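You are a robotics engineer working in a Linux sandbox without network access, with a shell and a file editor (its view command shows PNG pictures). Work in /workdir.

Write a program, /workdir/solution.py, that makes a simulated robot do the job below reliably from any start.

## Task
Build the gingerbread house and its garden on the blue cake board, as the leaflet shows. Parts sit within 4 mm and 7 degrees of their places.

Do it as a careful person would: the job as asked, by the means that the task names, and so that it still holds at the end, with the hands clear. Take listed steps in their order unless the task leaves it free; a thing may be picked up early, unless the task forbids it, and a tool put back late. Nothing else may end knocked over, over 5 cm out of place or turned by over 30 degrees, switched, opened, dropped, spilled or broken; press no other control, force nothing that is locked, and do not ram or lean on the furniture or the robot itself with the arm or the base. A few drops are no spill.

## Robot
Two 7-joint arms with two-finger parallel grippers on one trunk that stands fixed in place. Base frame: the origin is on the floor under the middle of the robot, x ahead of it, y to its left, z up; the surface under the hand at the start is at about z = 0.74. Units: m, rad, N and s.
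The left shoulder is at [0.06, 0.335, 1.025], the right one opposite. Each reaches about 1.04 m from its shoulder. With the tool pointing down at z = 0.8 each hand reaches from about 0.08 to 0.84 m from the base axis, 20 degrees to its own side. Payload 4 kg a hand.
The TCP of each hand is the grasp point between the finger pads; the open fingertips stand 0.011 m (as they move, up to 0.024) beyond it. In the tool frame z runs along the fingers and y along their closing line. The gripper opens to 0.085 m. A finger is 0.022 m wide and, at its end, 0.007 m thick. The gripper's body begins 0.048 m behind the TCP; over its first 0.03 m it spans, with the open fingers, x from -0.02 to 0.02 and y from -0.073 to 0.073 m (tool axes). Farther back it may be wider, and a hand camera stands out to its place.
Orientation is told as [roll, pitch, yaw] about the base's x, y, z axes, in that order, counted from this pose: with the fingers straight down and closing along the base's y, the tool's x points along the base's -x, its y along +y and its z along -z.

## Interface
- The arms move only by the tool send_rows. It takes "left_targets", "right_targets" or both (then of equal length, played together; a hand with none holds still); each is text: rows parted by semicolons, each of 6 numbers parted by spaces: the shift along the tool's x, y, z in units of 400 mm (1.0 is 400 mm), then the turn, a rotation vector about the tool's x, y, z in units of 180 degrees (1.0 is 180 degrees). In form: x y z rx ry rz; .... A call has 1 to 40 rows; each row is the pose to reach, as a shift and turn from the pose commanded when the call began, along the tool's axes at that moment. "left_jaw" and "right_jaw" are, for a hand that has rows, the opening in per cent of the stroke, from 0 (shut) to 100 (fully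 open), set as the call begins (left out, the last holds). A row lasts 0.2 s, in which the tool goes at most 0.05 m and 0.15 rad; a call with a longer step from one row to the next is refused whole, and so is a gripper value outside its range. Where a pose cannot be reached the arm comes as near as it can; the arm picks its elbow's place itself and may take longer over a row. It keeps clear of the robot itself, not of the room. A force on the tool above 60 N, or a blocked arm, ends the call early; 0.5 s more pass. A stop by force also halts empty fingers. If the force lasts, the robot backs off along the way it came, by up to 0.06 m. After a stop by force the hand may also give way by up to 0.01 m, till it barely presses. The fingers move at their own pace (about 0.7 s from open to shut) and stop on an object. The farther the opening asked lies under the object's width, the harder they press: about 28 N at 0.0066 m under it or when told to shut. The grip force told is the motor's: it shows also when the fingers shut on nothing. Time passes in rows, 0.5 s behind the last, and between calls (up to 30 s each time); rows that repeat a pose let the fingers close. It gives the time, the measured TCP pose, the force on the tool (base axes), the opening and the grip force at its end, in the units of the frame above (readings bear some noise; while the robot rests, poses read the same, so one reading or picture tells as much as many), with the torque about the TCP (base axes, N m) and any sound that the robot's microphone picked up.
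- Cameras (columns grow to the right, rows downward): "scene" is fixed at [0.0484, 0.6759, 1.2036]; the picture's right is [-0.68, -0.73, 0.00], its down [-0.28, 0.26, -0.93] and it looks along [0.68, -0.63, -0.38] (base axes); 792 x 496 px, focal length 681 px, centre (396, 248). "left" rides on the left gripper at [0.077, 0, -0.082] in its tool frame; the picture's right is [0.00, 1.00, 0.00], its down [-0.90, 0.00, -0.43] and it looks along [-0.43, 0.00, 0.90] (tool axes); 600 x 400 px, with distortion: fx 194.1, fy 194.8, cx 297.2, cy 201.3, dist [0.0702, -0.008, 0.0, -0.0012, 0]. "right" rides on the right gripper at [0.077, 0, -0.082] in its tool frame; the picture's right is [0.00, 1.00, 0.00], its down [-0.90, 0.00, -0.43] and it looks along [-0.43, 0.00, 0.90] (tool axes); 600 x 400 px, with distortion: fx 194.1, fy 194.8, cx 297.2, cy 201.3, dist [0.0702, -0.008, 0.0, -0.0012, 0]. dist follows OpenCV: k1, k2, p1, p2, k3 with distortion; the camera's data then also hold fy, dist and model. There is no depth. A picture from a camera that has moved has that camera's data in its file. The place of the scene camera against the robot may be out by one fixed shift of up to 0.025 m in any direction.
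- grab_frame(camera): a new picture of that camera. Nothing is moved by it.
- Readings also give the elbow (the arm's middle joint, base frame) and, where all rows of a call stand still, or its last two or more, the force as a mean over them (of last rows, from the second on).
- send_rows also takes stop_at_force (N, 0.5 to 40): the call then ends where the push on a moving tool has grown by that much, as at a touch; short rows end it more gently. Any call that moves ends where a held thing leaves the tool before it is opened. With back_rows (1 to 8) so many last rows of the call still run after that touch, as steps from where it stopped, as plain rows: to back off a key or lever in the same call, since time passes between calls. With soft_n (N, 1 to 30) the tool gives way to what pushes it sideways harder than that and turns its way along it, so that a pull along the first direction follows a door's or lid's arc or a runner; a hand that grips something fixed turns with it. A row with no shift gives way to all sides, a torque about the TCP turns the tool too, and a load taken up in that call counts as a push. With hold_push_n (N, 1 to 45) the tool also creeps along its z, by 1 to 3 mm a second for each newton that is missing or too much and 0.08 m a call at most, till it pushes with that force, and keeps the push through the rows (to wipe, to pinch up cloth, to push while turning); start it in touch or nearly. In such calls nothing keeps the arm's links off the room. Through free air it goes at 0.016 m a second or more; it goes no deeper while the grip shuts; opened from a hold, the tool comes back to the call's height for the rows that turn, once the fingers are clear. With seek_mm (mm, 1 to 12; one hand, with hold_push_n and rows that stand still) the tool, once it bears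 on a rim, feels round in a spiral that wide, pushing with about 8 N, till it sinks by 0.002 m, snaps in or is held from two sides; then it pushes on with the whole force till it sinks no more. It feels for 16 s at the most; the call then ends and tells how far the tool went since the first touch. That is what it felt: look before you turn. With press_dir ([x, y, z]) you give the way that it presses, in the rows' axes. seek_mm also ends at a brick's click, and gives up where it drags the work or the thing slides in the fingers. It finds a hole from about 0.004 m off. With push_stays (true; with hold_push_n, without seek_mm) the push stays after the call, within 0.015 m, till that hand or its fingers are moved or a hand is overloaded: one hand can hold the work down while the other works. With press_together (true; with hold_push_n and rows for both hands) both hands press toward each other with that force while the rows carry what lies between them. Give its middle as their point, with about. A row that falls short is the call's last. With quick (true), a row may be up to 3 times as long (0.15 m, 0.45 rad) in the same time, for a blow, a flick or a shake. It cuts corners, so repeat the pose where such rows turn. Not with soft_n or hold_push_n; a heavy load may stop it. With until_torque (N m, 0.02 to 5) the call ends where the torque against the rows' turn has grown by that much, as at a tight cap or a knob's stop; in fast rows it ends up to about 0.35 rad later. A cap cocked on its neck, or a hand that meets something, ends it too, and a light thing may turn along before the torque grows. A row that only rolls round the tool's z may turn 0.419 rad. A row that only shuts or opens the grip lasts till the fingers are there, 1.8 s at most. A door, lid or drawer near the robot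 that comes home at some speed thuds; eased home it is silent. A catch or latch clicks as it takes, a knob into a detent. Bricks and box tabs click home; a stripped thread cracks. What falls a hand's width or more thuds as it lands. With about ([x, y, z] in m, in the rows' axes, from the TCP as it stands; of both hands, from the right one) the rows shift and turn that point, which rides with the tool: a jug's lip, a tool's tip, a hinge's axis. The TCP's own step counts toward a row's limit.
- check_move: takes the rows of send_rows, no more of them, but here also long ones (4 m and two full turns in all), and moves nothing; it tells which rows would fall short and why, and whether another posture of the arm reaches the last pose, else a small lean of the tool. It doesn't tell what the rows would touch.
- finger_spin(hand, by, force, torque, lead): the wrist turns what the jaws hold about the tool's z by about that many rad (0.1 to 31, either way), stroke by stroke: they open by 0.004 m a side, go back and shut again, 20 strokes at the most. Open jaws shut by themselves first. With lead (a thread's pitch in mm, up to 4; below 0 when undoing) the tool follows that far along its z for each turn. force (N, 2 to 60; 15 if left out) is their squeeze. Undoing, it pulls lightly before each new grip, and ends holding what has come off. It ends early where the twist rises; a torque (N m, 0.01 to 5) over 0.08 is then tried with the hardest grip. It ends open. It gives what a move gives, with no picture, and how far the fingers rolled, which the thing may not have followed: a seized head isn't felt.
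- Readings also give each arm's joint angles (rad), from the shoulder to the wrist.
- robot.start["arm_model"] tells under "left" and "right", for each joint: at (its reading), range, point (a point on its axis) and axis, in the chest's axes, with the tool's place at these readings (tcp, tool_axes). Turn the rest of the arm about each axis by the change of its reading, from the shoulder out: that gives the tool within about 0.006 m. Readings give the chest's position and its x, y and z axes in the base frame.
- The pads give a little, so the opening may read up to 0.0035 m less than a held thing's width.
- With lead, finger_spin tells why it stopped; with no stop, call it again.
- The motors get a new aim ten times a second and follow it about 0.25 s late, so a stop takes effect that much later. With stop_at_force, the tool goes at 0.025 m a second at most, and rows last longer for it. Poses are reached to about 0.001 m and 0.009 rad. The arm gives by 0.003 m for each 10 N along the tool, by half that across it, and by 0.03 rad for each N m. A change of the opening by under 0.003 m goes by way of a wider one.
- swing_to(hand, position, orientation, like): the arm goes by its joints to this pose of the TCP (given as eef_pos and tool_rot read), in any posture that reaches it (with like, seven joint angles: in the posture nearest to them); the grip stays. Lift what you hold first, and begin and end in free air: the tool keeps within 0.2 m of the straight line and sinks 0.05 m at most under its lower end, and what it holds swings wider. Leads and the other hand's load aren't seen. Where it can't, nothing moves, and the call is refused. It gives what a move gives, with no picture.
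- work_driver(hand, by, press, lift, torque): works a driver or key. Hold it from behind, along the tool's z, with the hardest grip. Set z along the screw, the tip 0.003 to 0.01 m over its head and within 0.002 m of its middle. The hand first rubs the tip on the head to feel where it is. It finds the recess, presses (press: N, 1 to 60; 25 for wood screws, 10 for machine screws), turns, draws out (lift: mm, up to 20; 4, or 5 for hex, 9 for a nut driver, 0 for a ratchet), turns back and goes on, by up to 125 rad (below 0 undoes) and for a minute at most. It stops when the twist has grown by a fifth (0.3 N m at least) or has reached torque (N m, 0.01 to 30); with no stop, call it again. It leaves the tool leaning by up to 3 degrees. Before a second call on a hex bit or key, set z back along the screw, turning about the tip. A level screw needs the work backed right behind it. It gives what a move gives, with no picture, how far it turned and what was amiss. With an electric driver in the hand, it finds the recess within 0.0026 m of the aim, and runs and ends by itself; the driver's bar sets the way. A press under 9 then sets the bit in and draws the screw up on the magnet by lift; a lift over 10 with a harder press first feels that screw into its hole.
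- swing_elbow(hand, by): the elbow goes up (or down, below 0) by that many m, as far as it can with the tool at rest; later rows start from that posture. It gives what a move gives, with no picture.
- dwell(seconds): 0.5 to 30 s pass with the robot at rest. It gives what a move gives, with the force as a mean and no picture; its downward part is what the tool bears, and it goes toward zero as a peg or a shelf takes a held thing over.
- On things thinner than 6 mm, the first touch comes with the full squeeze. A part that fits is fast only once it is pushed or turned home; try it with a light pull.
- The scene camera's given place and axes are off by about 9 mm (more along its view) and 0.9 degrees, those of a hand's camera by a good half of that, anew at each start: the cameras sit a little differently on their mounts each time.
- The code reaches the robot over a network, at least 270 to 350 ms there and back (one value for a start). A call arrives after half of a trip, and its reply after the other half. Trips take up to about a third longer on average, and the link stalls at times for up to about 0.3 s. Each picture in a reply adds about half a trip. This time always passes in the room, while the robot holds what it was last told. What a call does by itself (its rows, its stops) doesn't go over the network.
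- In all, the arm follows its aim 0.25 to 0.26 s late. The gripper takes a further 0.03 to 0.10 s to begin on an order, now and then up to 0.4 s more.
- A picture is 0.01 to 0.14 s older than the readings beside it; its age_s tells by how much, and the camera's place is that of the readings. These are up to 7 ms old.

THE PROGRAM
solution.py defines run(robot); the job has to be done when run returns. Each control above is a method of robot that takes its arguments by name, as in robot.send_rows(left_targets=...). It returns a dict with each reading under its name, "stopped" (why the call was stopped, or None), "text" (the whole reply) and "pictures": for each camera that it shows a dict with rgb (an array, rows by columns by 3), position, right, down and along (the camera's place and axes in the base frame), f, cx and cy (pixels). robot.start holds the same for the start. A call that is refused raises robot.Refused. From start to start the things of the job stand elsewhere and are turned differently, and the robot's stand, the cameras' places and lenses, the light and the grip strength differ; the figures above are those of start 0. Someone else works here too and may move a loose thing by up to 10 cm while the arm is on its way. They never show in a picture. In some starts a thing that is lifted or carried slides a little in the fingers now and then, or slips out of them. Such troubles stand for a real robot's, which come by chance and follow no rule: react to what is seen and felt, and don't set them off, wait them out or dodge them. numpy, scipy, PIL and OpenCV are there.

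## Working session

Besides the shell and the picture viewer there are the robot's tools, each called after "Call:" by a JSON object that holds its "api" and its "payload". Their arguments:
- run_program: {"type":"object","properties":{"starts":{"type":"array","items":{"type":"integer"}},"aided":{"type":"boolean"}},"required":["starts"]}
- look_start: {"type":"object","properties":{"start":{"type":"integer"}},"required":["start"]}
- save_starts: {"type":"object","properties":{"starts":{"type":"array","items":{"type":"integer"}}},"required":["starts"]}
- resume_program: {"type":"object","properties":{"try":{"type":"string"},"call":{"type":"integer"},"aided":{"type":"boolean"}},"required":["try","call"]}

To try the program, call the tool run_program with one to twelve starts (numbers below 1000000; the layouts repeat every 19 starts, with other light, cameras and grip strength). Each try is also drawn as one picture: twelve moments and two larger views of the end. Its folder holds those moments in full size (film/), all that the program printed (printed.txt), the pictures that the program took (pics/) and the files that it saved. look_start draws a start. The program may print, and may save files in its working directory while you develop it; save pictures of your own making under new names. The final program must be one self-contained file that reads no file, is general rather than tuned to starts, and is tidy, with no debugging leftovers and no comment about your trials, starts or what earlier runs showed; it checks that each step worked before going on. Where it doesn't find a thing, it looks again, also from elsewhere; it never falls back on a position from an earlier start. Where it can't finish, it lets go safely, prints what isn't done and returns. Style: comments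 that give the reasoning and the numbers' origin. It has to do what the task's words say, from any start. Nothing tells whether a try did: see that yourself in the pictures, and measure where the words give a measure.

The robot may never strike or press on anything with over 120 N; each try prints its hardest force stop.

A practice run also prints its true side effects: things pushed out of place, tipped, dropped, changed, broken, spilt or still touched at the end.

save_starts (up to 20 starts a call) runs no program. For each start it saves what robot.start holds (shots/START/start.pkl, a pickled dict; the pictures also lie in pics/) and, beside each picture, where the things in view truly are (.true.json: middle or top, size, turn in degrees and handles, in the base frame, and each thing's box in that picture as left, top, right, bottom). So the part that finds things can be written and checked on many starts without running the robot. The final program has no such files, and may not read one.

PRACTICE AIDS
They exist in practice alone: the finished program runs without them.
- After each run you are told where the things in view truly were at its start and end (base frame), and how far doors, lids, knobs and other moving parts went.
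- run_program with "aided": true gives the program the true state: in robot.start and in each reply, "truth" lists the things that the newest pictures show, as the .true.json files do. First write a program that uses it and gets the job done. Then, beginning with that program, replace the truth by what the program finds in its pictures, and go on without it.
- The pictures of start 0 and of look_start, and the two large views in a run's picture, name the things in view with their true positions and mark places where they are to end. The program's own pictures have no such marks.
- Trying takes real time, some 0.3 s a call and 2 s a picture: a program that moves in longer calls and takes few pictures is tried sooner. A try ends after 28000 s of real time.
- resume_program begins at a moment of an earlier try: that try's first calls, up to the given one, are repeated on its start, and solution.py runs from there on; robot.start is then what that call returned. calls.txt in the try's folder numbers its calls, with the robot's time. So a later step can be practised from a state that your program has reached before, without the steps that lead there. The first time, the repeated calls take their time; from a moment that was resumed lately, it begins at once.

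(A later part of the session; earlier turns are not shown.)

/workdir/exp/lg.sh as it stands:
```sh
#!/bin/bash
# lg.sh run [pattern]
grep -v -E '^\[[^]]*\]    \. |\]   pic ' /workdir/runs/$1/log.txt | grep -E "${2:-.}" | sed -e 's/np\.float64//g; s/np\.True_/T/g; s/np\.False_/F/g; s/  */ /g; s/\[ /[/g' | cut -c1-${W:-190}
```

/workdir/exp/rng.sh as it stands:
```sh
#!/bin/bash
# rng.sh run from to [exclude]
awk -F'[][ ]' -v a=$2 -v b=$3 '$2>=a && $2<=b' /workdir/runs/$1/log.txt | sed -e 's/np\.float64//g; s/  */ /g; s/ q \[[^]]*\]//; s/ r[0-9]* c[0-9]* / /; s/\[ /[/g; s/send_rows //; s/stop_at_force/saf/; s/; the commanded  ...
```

```bash
cd /workdir; for s in 39 59 42 44 45 51 74 33; do echo "== $s"; W=150 bash exp/lg.sh 018_start$s 'PRINT|Traceback|draw_board|hemmer' | sed 's/ r[0-9]* c[0-9]* / /'; done
```

```text
== 39
[777 s1231] PRINT Trouble: the lollipop does not sit.
[1152 s1841] PRINT All parts sit in their places.
== 59
[182 s271] draw_board [689.7 73.2 752.4] z[-0. -0. 1.] x[-1. -0.01 -0. ] (7.6s)
[282 s431] PRINT Trouble: the chimney is no longer where it was.
[349 s538] draw_board [669.9 73.2 752.6] z[-0. -0. 1.] x[-1. 0.01 -0. ] (13.4s)
[786 s1222] PRINT Trouble: the pointed tree half has slipped in the left hand.
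[827 s1305] PRINT Trouble: the forked tree half is not where the hand was to take it.
[924 s1468] PRINT Trouble: the pointed tree half has slipped in the left hand.
[1010 s1601] PRINT Trouble: the forked tree half is no longer where it was.
[1117 s1762] PRINT Trouble: the pointed tree half has slipped in the left hand.
[1406 s2228] PRINT Trouble: the lollipop does not sit.
[1826 s2946] PRINT All parts sit in their places.
== 42
[268 s405] PRINT Trouble: the window gable did not go home.
[961 s1484] PRINT Trouble: the lollipop does not sit.
[1067 s1649] PRINT Trouble: the lollipop does not sit.
[1165 s1810] PRINT Trouble: the lollipop does not sit.
[1421 s2202] PRINT All parts sit in their places.
== 44
[733 s1169] PRINT Trouble: the lollipop does not sit.
[848 s1355] PRINT Trouble: the lollipop does not sit.
[945 s1509] PRINT Trouble: the lollipop does not sit.
[1140 s1830] PRINT Trouble: the fence did not go home.
[1362 s2166] PRINT All parts sit in their places.
== 45
[855 s1394] PRINT Trouble: the lollipop does not sit.
[1173 s1909] PRINT All parts sit in their places.
== 51
[803 s1271] PRINT Trouble: the lollipop did not go home.
[1105 s1722] PRINT All parts sit in their places.
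== 74
[195 s306] draw_board [707.9 102.6 751.5] z[-0.01 0. 1. ] x[-0.01 1. -0. ] (9.7s)
[239 s375] draw_board [698.4 104.7 752.2] z[-0. 0. 1.] x[0.05 1. -0. ] (8.9s)
[471 s761] PRINT Trouble: the right arm refused a move: it found no way there; nothing moved.
[473 s764] PRINT Trouble: the right arm refused a move: it found no way there; nothing moved.
[475 s766] PRINT Trouble: the right arm refused a move: it found no way there; nothing moved.
[477 s768] PRINT Trouble: the right arm refused a move: it found no way there; nothing moved.
[479 s771] PRINT Trouble: the right arm refused a move: it found no way there; nothing moved.
[481 s774] PRINT Trouble: the right arm refused a move: it found no way there; nothing moved.
[483 s776] PRINT Trouble: the right arm refused a move: it found no way there; nothing moved.
[485 s778] PRINT Trouble: the right arm refused a move: it found no way there; nothing moved.
[487 s781] PRINT Trouble: the right arm refused a move: it found no way there; nothing moved.
[489 s783] PRINT Trouble: the right arm refused a move: it found no way there; nothing moved.
[491 s786] PRINT Trouble: the right arm refused a move: it found no way there; nothing moved.
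[493 s788] PRINT Trouble: the right arm refused a move: it found no way there; nothing moved.
[495 s791] PRINT Trouble: the right arm refused a move: it found no way there; nothing moved.
[497 s794] PRINT Trouble: the right arm refused a move: it found no way there; nothing moved.
[527 s853] PRINT Not in place: roof panel, roof panel, chimney, forked tree half, forked tree half, pointed tree half, pointed tree half, l
== 33
[450 s677] PRINT Trouble: the chimney is no longer where it was.
[1110 s1698] PRINT All parts sit in their places.
```

View /workdir/runs/018_start74/film.png

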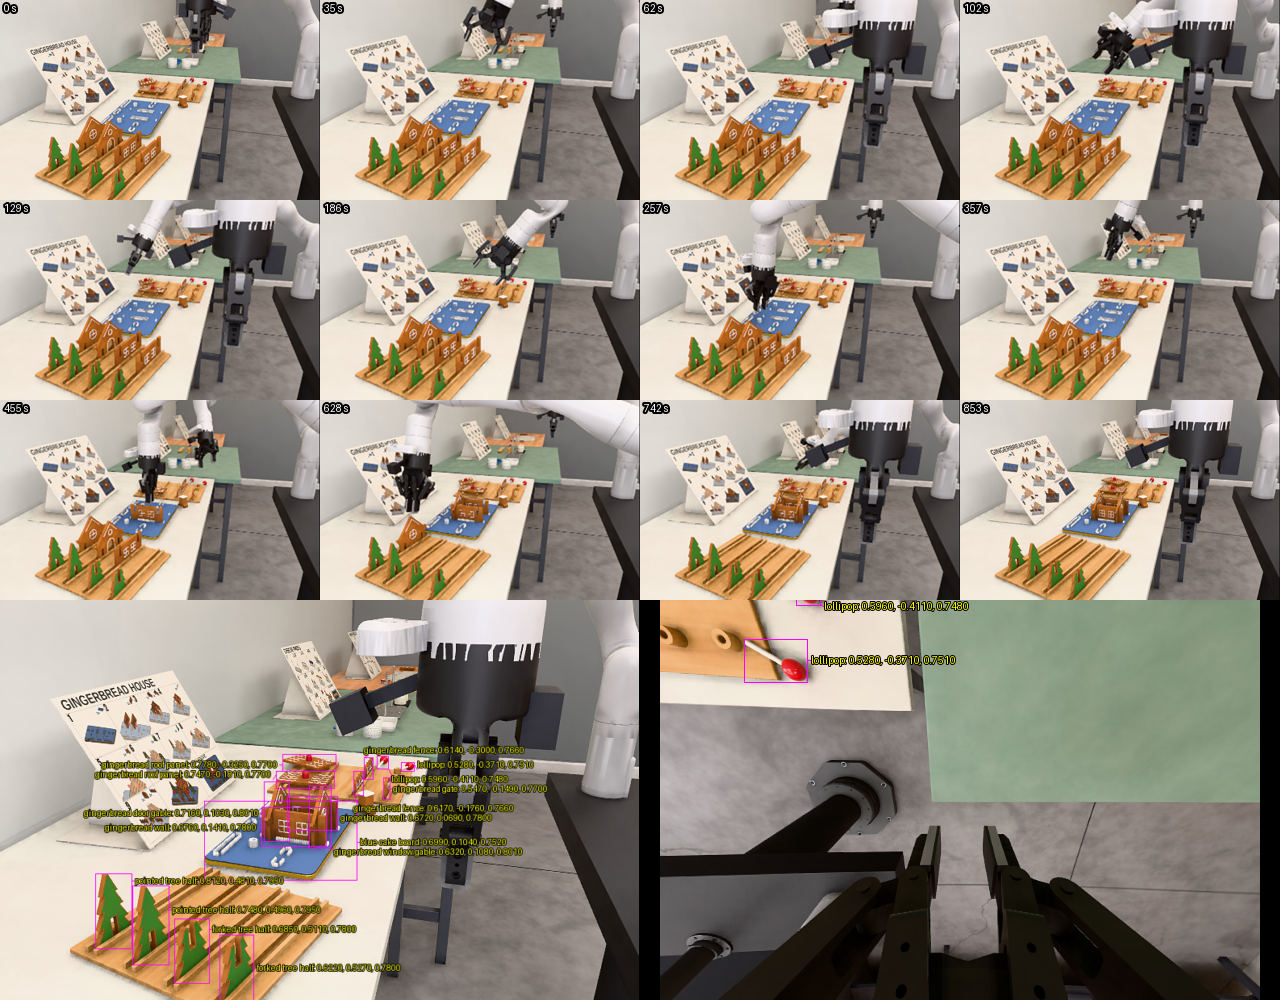

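```bash
cd /workdir && W=200 bash exp/rng.sh 018_start74 440 500 | head -120
```

```text
[441 s711] . right 5 [754.9 -111.3 849.7] F [-1.3, 0.9, 0.2] w 0.0852 
[443 s714] . right 7 [746.6 -351.3 831.2] F [0.7, 0.2, -0.1] w 0.0852 
[444 s714] pic 70 right
[444 s714] measure roof panel True [70] moved [0.2 1.4 0.3 0.2 -0. 0. ] blur 0.79 fit 332 0.92 credit 0.82 7992 (0.3s)
[444 s714] choose roof panel 4.6 right (0.0s)
[444 s714] TAKE right roof panel w16.0 at [10. 27. 10.] z [-0.61 -0.5 -0.61] y [0.7 0. -0.7] lean 50 wider ((0.0),) [826. -324. 762.]
[445 s716] . right 1 {'right_jaw': 32.94} [747.2 -351.6 832. ] F [0.0, 1.1, 0.2] w 0.0276 
[447 s719] . right 9 [739.6 -328. 837.8] F [-0.5, 0.6, 0.1] w 0.0276 
[450 s723] . right 4 [739.7 -314.4 843.4] F [0.8, -0.3, 0.0] w 0.0276 
[453 s728] . right 5 [737.9 -300. 846.3] F [0.3, -0.3, 0.3] w 0.0276 
[456 s734] . right 5 [734.7 -285.5 852.6] F [0.0, 0.0, 0.5] w 0.0276 
[458 s739] pic 71 right
[461 s745] . right 2 [783.5 -304.4 813.6] F [0.2, 0.2, -0.5] w 0.0276 
[462 s745] pic 72 right
[462 s745] measure roof panel True [72] moved [-0. 0.8 -0.1 -0.1 0.2 -0.1] blur 0.76 fit 294 0.96 credit 0.82 7759 (0.2s)
[463 s747] . right 1 [783.1 -305.5 812. ] F [0.5, 0.5, 0.5] w 0.0276 
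[464 s748] . right 1 [782.8 -306.1 811.1] F [-0.5, -0.1, 0.2] w 0.0276 
[465 s751] . right 10 {'saf': 7} [814.2 -320.6 782.5] F [0.3, -0.2, 0.7] w 0.0276 
[466 s752] . right 1 [814.4 -320.5 782.9] F [-0.2, 0.1, 0.2] w 0.0276 
[467 s753] . right 1 [814.4 -319.5 781.6] F [-0.2, -0.4, 0.0] w 0.0276 
[468 s754] . right 1 [815.5 -319.4 782.8] F [-0.2, -0.1, 0.1] w 0.0276 
[469 s756] . right 1 {'right_jaw': 0.0} [815.4 -319.2 782.9] F [0.2, 0.1, -0.1] w 0.0165 
[469 s756] take got 16.5 (1.6s)
[470 s758] . right 6 [815.4 -318.5 813.6] F [1.0, 0.4, -0.9] w 0.0165 
[471 s761] . right 12 [813.6 -318.3 978.6] F [0.0, 0.4, -0.2] w 0.0165 
[471 s761] PRINT Trouble: the right arm refused a move: it found no way there; nothing moved.
[472 s762] . right 1 {'right_jaw': 0.0} [813.6 -317.9 978.4] F [0.0, -0.3, -1.8] w 0.0165 
[473 s764] . right 1 [814.4 -316.6 979.1] F [-0.2, -0.5, -0.9] w 0.0165 
[473 s764] PRINT Trouble: the right arm refused a move: it found no way there; nothing moved.
[474 s765] . right 1 {'right_jaw': 0.0} [814.4 -316.7 979.1] F [-0.6, 0.1, -0.6] w 0.0165 
[475 s766] . right 1 [814.4 -316.7 979.1] F [-0.2, 0.1, -1.1] w 0.0165 
[475 s766] PRINT Trouble: the right arm refused a move: it found no way there; nothing moved.
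[476 s768] . right 1 {'right_jaw': 0.0} [814.4 -316.7 979.1] F [-0.3, 0.2, -0.7] w 0.0165 
[477 s768] . right 1 [814.4 -316.7 979.1] F [0.5, -1.1, -0.7] w 0.0165 
[477 s768] PRINT Trouble: the right arm refused a move: it found no way there; nothing moved.
[478 s770] . right 1 {'right_jaw': 0.0} [814.4 -316.7 979.1] F [-0.5, -0.4, -0.5] w 0.0165 
[479 s771] . right 1 [814.4 -316.7 979.1] F [-0.3, 0.2, -0.1] w 0.0165 
[479 s771] PRINT Trouble: the right arm refused a move: it found no way there; nothing moved.
[480 s773] . right 1 {'right_jaw': 0.0} [814.4 -316.7 979.1] F [0.4, 0.0, 0.0] w 0.0165 
[481 s774] . right 1 [814.4 -316.7 979.1] F [0.1, -1.3, -1.7] w 0.0165 
[481 s774] PRINT Trouble: the right arm refused a move: it found no way there; nothing moved.
[482 s775] . right 1 {'right_jaw': 0.0} [814.4 -316.7 979.1] F [0.4, 0.4, -0.1] w 0.0165 
[483 s776] . right 1 [814.4 -316.7 979.1] F [-0.3, 0.6, -0.1] w 0.0165 
[483 s776] PRINT Trouble: the right arm refused a move: it found no way there; nothing moved.
[484 s777] . right 1 {'right_jaw': 0.0} [814.4 -316.7 979.1] F [-0.7, 0.7, -1.3] w 0.0165 
[485 s778] . right 1 [814.4 -316.7 979.1] F [-0.2, -0.3, -0.4] w 0.0165 
[485 s778] PRINT Trouble: the right arm refused a move: it found no way there; nothing moved.
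[486 s780] . right 1 {'right_jaw': 0.0} [814.4 -316.7 979.1] F [0.0, -1.1, -0.3] w 0.0165 
[487 s781] . right 1 [814.4 -316.7 979.1] F [0.6, 0.1, -0.5] w 0.0165 
[487 s781] PRINT Trouble: the right arm refused a move: it found no way there; nothing moved.
[488 s782] . right 1 {'right_jaw': 0.0} [814.4 -316.7 979.1] F [-0.4, -0.2, -0.3] w 0.0165 
[489 s783] . right 1 [814.4 -316.7 979.1] F [-0.3, -0.4, 0.1] w 0.0165 
[489 s783] PRINT Trouble: the right arm refused a move: it found no way there; nothing moved.
[490 s785] . right 1 {'right_jaw': 0.0} [814.4 -316.7 979.1] F [-0.9, 0.2, 0.0] w 0.0165 
[491 s786] . right 1 [814.4 -316.7 979.1] F [0.0, -0.2, 0.7] w 0.0165 
[491 s786] PRINT Trouble: the right arm refused a move: it found no way there; nothing moved.
[492 s787] . right 1 {'right_jaw': 0.0} [814.4 -316.7 979.1] F [-0.7, 0.3, -0.6] w 0.0165 
[493 s788] . right 1 [814.4 -316.7 979.1] F [0.1, 0.7, -0.8] w 0.0165 
[493 s788] PRINT Trouble: the right arm refused a move: it found no way there; nothing moved.
[494 s790] . right 1 {'right_jaw': 0.0} [814.4 -316.7 979.1] F [-0.2, 0.1, -0.3] w 0.0165 
[495 s791] . right 1 [814.4 -316.7 979.1] F [0.7, -0.1, -0.8] w 0.0165 
[495 s791] PRINT Trouble: the right arm refused a move: it found no way there; nothing moved.
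[496 s792] . right 1 {'right_jaw': 0.0} [814.4 -316.7 979.1] F [-0.6, 0.4, -0.7] w 0.0165 
[497 s794] . right 1 [814.4 -316.7 979.1] F [-0.1, 0.4, -1.2] w 0.0165 
[497 s794] PRINT Trouble: the right arm refused a move: it found no way there; nothing moved.
[497 s794] aside roof panel [747.6 -327.4 762. ] z[-1. 0.02 -0. ] x[-0.02 -1. 0. ] (0.1s)
[497 s794] PUT right roof panel [-429.18 -69.59 8.51]
[499 s797] . right 7 [812.1 -317.3 1137.9] F [0.9, -0.1, -0.9] w 0.0165 
```

```bash
cd /workdir; wc -l src/*
```

```text
    30 src/00_head.py
    96 src/10_geometry.py
   335 src/20_shapes.py
   288 src/30_vision.py
   276 src/40_search.py
   291 src/50_arm.py
   214 src/60_grasps.py
   307 src/70_scene.py
   495 src/80_job.py
  2332 total
```

```bash
cd /workdir && cat src/50_arm.py
```

```text
# ---------------------------------------------------------------------------------------- arms

UPPER, FORE, WRIST = 420.8, 314.3, 309.5    # shoulder to elbow to wrist to TCP, from the arm model
REACH = 724                                 # farthest wrist, 11 mm short of the straight arm
AHEAD = 85                                  # the elbow stays so far ahead of the shoulder, which else might turn over
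MARGINS = np.array([12, 24, 30])            # wanted on the way: to things, to the other hand, between the links
SCATTER = .55                               # each move ends so far from the commanded place, at random
DOWN = np.diag([-1., 1., -1.])              # the tool's axes at roll, pitch and yaw 0


def gap(shape, poses, things, table=-np.inf, every=1):
    """For each pose, the shape's least distance from the table and the things (pairs of shape and pose)."""
    skin = shape.skin[::every].astype(np.float32)
    points = np.ascontiguousarray(carried(poses.astype(np.float32), skin).reshape(-1, 3).T)
    least = np.minimum(30, points[2] - table)
    corners = carried(np.reshape([at for _, at in things], (-1, 4, 4)),
                      np.reshape([other.corners for other, _ in things], (-1, 8, 3))).astype(np.float32)
    far = np.array([other.far for other, _ in things], np.float32)[:, None]
    lows, highs = corners.min(1) - far, corners.max(1) + far
    for k in np.flatnonzero(((lows < points.max(1, initial=-1e4)) & (highs > points.min(1, initial=1e4))).all(1)):
        near = np.flatnonzero(((points > lows[k, :, None]) & (points < highs[k, :, None])).all(0))
        if len(near):
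            other, at = things[k]
            least[near] = np.minimum(least[near], other.distance((points[:, near].T - at[:3, 3]) @ at[:3, :3]))
    return least.reshape(len(poses), len(skin)).min(1).astype(float)


def sweep(a, b, step, swing, rounds=0):
    """Poses in a straight line from a (left out) to b: the tool leans the shortest way and rolls about its z."""
    across = np.cross(a[:3, 2], b[:3, 2])
    lean = unit(across) * np.arctan2(norm(across), a[:3, 2] @ b[:3, 2])
    rest = inv(turn(lean) @ a) @ b
    roll = np.arctan2(rest[1, 0], rest[0, 0]) + 2 * np.pi * rounds
    way = b[:3, 3] - a[:3, 3]
    count = int(max(norm(way) / step, (norm(lean) + abs(roll)) / swing)) + 1
    shares = np.linspace(0, 1, count + 1)[1:, None]
    return shift(a[:3, 3] + shares * way) @ turn(shares * lean) @ pose(a[:3, :3]) @ turn(shares * roll * Z)


class Arm:
    """One arm with its gripper and camera, and what it holds."""

    def __init__(self, robot, name):
        self.robot, self.name, self.side = robot, name, 1 if name == 'left' else -1
        self.shoulder = 1000 * np.array(robot.start['chest position']) + (60, 335 * self.side, 0)
        self.lens, self.whites = robot.start['pictures'][name], []
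        self.mount = Body(None, MOUNT, spreads((6, 6, 9), .012))
        self.held, self.other, self.bias = None, None, NONE
        self.slack, self.unsure = NONE, SCATTER ** 2    # from the tool to the commanded place, and its variance
        self.read(robot.start)

    def read(self, reply):
        axes = Rotation.from_euler('xyz', reply[self.name + '_tool_rot']).as_matrix() @ DOWN
        self.tool = pose(axes, 1000 * np.array(reply[self.name + '_eef_pos']) + self.bias)
        self.width = 1000 * reply[self.name + '_width']
        self.joints = np.array(reply[self.name + '_joint angles'])
        self.elbow = 1000 * np.array(reply[self.name + '_elbow'])

    def picture(self):
        shot = self.robot.grab_frame(camera=self.name)['pictures'][self.name]
        tool = pose(np.c_[shot['right'], shot['down'], shot['along']], 1000 * np.array(shot['position'])) @ inv(MOUNT)
        # The camera's pose is told more finely than the tool's, whose reading is up to 1 mm beside it.
        self.bias, self.tool = self.bias + tool[:3, 3] - self.tool[:3, 3], tool
        self.whites.append(white_of(shot['rgb']))
        return self.view(tool, shot['rgb'])

    def view(self, tool, rgb=None):
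        arms = self, self.other
        return View(self, dict(zip(arms, (tool, self.other.tool))), {arm: arm.width for arm in arms}, rgb)

    # What the arm can reach. All plans are made for the posture with the elbow at its highest.

    def bones(self, tools):
        """Elbow and wrist for tool poses."""
        wrist = tools[..., :3, 3] - WRIST * tools[..., :3, 2]
        line, length = unit(wrist - self.shoulder), norm(wrist - self.shoulder, axis=-1, keepdims=True)
        ahead = np.minimum((UPPER ** 2 - FORE ** 2 + length ** 2) / (2 * length), UPPER)
        return self.shoulder + ahead * line + np.sqrt(UPPER ** 2 - ahead ** 2) * unit(Z - line[..., 2:] * line), wrist

    def posture(self, tools):
        """For tool poses: the wrist's distance from the shoulder and the angles of the last three joints.

        The distance counts as infinite near the trunk, near the other upper arm even when that is at home,
        and where this upper arm stands too nearly upright.
        """
        elbow, wrist = self.bones(tools)
        x, y, z = np.moveaxis(tools[..., :3, :3], -1, 0)
        fore, left = unit(wrist - elbow), unit(np.cross(Z, wrist - self.shoulder))
        hinge = np.cross(z, fore)
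        sound = (wrist[..., 0] > 170) & (norm(wrist[..., :2] - (120, -355 * self.side), axis=-1) > 130)
        sound &= dot(elbow - self.shoulder, np.cross(left, Z)) > AHEAD
        return (np.where(sound, norm(wrist - self.shoulder, axis=-1), np.inf),
                self.side * np.arctan2(dot(z, left), dot(z, np.cross(left, fore))),
                np.arccos(np.clip(dot(z, fore), -1, 1)), self.side * np.arctan2(dot(hinge, x), dot(hinge, y)))

    def strain(self, tools):
        """How awkward tool poses are: about 1 near a joint's end or at a lean of 45 degrees, infinite out of reach."""
        length, twirl, bend, roll = self.posture(tools)
        lean = np.arccos(np.clip(-tools[..., 2, 2], -1, 1))
        able = (length > 280) & (length < REACH) & (lean < 1.5)
        able &= (abs(twirl) < 2.4) & (bend > .22) & (bend < 1.92) & (abs(roll) < 2.85)      # short of the joints' ends
        return np.where(able, (lean / .8) ** 2 + .7 * ramp(length, 690, REACH) + ramp(length, 360, 280)
                        + ramp(bend, .45, .22) + .5 * ramp(abs(roll), 2.5, 2.85), np.inf)

    def spine(self, tools, elbow=None):
        """Middles of balls, 50 mm in radius, that cover the arm: three the upper arm, the last two the hand."""
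        highest, wrist = (point[..., None, :] for point in self.bones(tools))
        elbow = highest if elbow is None else np.broadcast_to(elbow, highest.shape)
        return np.concatenate([elbow + np.linspace(.6, .2, 3)[:, None] * (self.shoulder - elbow),
                               elbow + np.linspace(0, .8, 5)[:, None] * (wrist - elbow),
                               carried(tools, np.outer((-WRIST, -250, -190, -120, -50), Z))], -2)

    def spans(self, tools, others=None):
        """From each ball of the other arm, now or at other tool poses, to each of this one; not from hand to hand."""
        other = self.other
        spines = other.spine(other.tool[None], other.elbow) if others is None else other.spine(others)
        spans = self.spine(tools)[:, :, None, None] - spines
        spans[:, -2:, :, -2:] = np.inf
        return spans

    def crossed(self, tools, others=None):
        """At which tool poses, seen from above, the other forearm lies over this one or bars its way home."""
        spans = self.spans(tools, others)[:, 3:, :, 3:]
        return (np.hypot(spans[..., 0], np.maximum(self.side * spans[..., 1], 0)) < 100).any((1, 2, 3))

    def room(self, tools, things, table, every=1, others=None):
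        """For each tool pose, the three distances that MARGINS names; the other tool may be at other poses than now."""
        other = self.other
        apart = norm(self.spans(tools, others), axis=-1).min((1, 2, 3)) - 100
        loads = [other.load(at) for at in ([other.tool] if others is None else others)]
        things, hands = things + [pair for load in loads for pair in load[1:]], [load[0] for load in loads]
        return np.c_[np.min([gap(*pair, things, table, every) for pair in self.load(tools)], 0),
                     np.min([gap(*pair, hands, every=every) for pair in self.load(tools)], 0), apart]

    def load(self, tools):
        """The hand and what it holds, as pairs of shape and pose."""
        return [(gripper(self.width), tools)] + ([(self.held.shape, tools @ self.held.pose)] if self.held else [])

    def route(self, goal, things, table):
        """A free way to the goal as lists of row poses, one for each leg; None if none is found."""
        start = self.tool
        ends = np.array([start, goal])
        rooms = self.room(ends, things, table)
        if rooms[1].min() < 0:
            return None

        def free(leg, every):
            """Next to a tight start or goal the margins are as small as they are there."""
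            away = norm(leg[:, None, :3, 3] - ends[:, :3, 3], axis=-1)
            margins = np.minimum(MARGINS, (rooms - 2 + .15 * np.maximum(away - 20, 0)[..., None]).min(1))
            return np.all(self.room(leg, things, table, every) >= margins)

        def raised(at, level):
            return self.within(shift((level - at[2, 3]) * Z) @ at)

        def corners():
            top = max(start[2, 3], goal[2, 3])
            if not self.held:
                yield start, goal
            for level in top + np.array([0, 40, 90, 160]):
                yield start, raised(start, level), raised(goal, level), goal
            for _ in range(20):
                level = top + RANDOM.uniform(0, 120)
                # From under the other arm the way out is backward and to the arm's own side.
                a, b = (shift(RANDOM.uniform(NONE, (150, 200, 60)) @ (-at[:3, 2], self.side * Y, Z)) @ at
                        for at in ends)
                yield start, self.within(a), self.within(b), goal
                place = (start + goal)[:3, 3] / 2 + RANDOM.uniform((-150, -150, 0), (100, 150, 150))
                via = raised(frame(-Z + RANDOM.normal(0, .3, 3), RANDOM.normal(size=3), place), max(level, place[2]))
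                yield start, raised(start, level), via, raised(goal, level), goal

        # A nearly straight wrist may turn over, so a way with more bend in it is looked for first.
        bends = min(.4, *self.posture(ends)[2] - .05), .17
        for least, stops in ((least, stops) for least in bends for stops in corners()):
            legs, roll = [], self.joints[6]
            for a, b in zip(stops, stops[1:]):
                # The last joint cannot go all the way round, so of the two ways to roll only one is open.
                for rounds in (0, 1, -1):
                    leg = self.within(sweep(a, b, 17, .065, rounds))
                    length, twirl, bend, rolls = self.posture(leg)
                    rolls = np.unwrap(np.r_[roll, rolls])[1:]
                    if abs(rolls[-1]) < np.pi:
                        break
                roll = rolls[-1]
                sound = (length > 265) & (length < np.inf) & (abs(twirl) < 2.7) & (bend > least) & (bend < 1.97)
                escaping = (norm(leg[:, :3, 3] - start[:3, 3], axis=1) < 30) & (self.strain(start) == np.inf)
                if not np.all(sound | escaping):
                    break
                legs.append(leg)
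            else:
                # What is carried may slide down in the fingers, so it passes over things with 15 mm to spare.
                tried = legs + [shift(-15 * Z) @ leg[2:-2] for leg in legs[1:-1] if self.held and len(leg) > 4]
                if all(free(leg, every) for every in (7, 1) for leg in tried):
                    return [leg[(len(leg) - 1) % 2::2] for leg in legs]
        return None

    def within(self, tools):
        """The poses, drawn toward the shoulder where they are out of reach, and away where the elbow falls back."""
        for _ in range(3):
            elbow, wrist = (point - self.shoulder for point in self.bones(tools))
            outward = unit(wrist * (1, 1, 0))
            tools = shift(outward * np.maximum(AHEAD + 4 - dot(elbow, outward), 0)[..., None]
                          - unit(wrist) * np.maximum(norm(wrist, axis=-1, keepdims=True) - REACH - 3, 0)) @ tools
        return tools

    # Moving. Rows count from the commanded pose, which the robot does not tell.

    @property
    def aim(self):
        return shift(self.slack) @ self.tool

    def rows(self, poses):
        numbers = twist(inv(self.aim) @ np.array(poses)) / np.repeat((400, np.pi), 3)
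        return {self.name + '_targets': ';'.join(' '.join(f'{n:.6f}' for n in row) for row in numbers)}

    def send(self, poses, **options):
        """Moves through the poses; returns whether a force stopped it. A Kalman filter tracks the commanded place."""
        way = norm((poses[-1] - self.aim)[:3, 3])
        unsure = self.unsure + (way / 150) ** 2 + .01
        stopped = self.call('send_rows', **self.rows(poses), **options)
        miss = (poses[-1] - self.tool)[:3, 3]
        if not stopped and norm(miss) < 4:
            kept = SCATTER ** 2 / (SCATTER ** 2 + unsure) if way > .01 else 1
            self.slack, self.unsure = kept * miss, kept * unsure
        return stopped

    def call(self, control, **arguments):
        """Runs a control of the robot; returns whether a force stopped it."""
        try:
            reply = getattr(self.robot, control)(**arguments)
        except self.robot.Refused as refusal:
            raise Trouble(f'the {self.name} arm refused a move: {refusal}')
        self.read(reply)
        self.other.read(reply)
        self.slack, self.unsure = NONE, SCATTER ** 2
        for arm in (self, self.other):
            if arm.held and (arm.width < 3 or 'left the tool' in (reply['stopped'] or '')):
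                raise Trouble(f'the {arm.held.shape.name} has slipped in the {arm.name} hand', arm.held.middle())
        return reply['stopped'] is not None

    def lift_elbow(self):
        """Left to itself the elbow wanders aside as the tool rolls; a nearly straight wrist bears little of that."""
        highest, wrist = self.bones(self.tool)
        circle = norm(np.cross(highest - self.shoulder, unit(wrist - self.shoulder)))
        if norm(self.elbow - highest) > min(.35, self.posture(self.tool)[2] / 3) * circle + 10:
            self.call('swing_elbow', hand=self.name, by=np.clip((highest[2] - self.elbow[2]) / 1000, .005, .4))

    def travel(self, legs):
        """Follows a route, a few rows at a time; returns False where it finds that it cannot go on.

        The arm lags and cuts corners, so it lingers at each.
        """
        poses = [self.aim] + [at for leg in legs for at in (*leg, leg[-1])][:-1]
        poses = np.concatenate([sweep(a, b, 45, .145) for a, b in zip(poses, poses[1:])])
        loads = np.cumsum(np.where(self.posture(poses)[2] < .7, 1 / 5, 1 / 11))
        for part in np.split(poses, np.searchsorted(loads, np.linspace(0, loads[-1], int(loads[-1]) + 2)[1:-1])):
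            self.lift_elbow()
            if self.robot.check_move(**self.rows(part)).get(self.name + ' hand would fall short', '').startswith('row'):
                return False
            if self.send(part) or norm((self.tool - part[-1])[:3, 3]) > 10:
                raise Trouble(f'the {self.name} arm was held up on its way')
        self.lift_elbow()
        return True

    def wound(self):
        """Whether the shoulder or the wrist has turned over, so that the plans no longer hold."""
        return self.joints[1] < 0 or abs(self.joints[2]) > 1.5 or self.joints[5] < -.1

    def swing(self, home):
        """Rises to the height of a pose in free air and swings there by the joints, into the usual posture."""
        self.line(self.within(shift(max(home[2, 3] - self.tool[2, 3], 0) * Z) @ self.tool))
        angles = Rotation.from_matrix(home[:3, :3] @ DOWN).as_euler('xyz')
        self.call('swing_to', hand=self.name, position=(home[:3, 3] / 1000).tolist(), orientation=angles.tolist(),
                  like=[-.3, .35, 0, 1.5, 0, 1.3, float(self.posture(home)[3])])

    def line(self, goal, step=15, **options):
        """Goes straight to the goal, so many mm a row; returns whether a force stopped it."""
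        poses = sweep(self.aim, goal, step, .1)
        return any(self.send(part, **options) for part in np.array_split(poses, -(-len(poses) // 40)))

    def settle(self, goal):
        """Each further move tells more of the commanded place, and may end nearer the goal."""
        for _ in range(3):
            error = twist(inv(self.tool) @ goal)
            if norm(error[:3]) + 100 * norm(error[3:]) > 1 and self.line(goal, 8):
                raise Trouble(f'the {self.name} hand met something')

    def jaws(self, width):
        if not width or abs(width - self.width) > 1.5:
            self.send([self.aim], **{self.name + '_jaw': min(width / .85, 100)})
```

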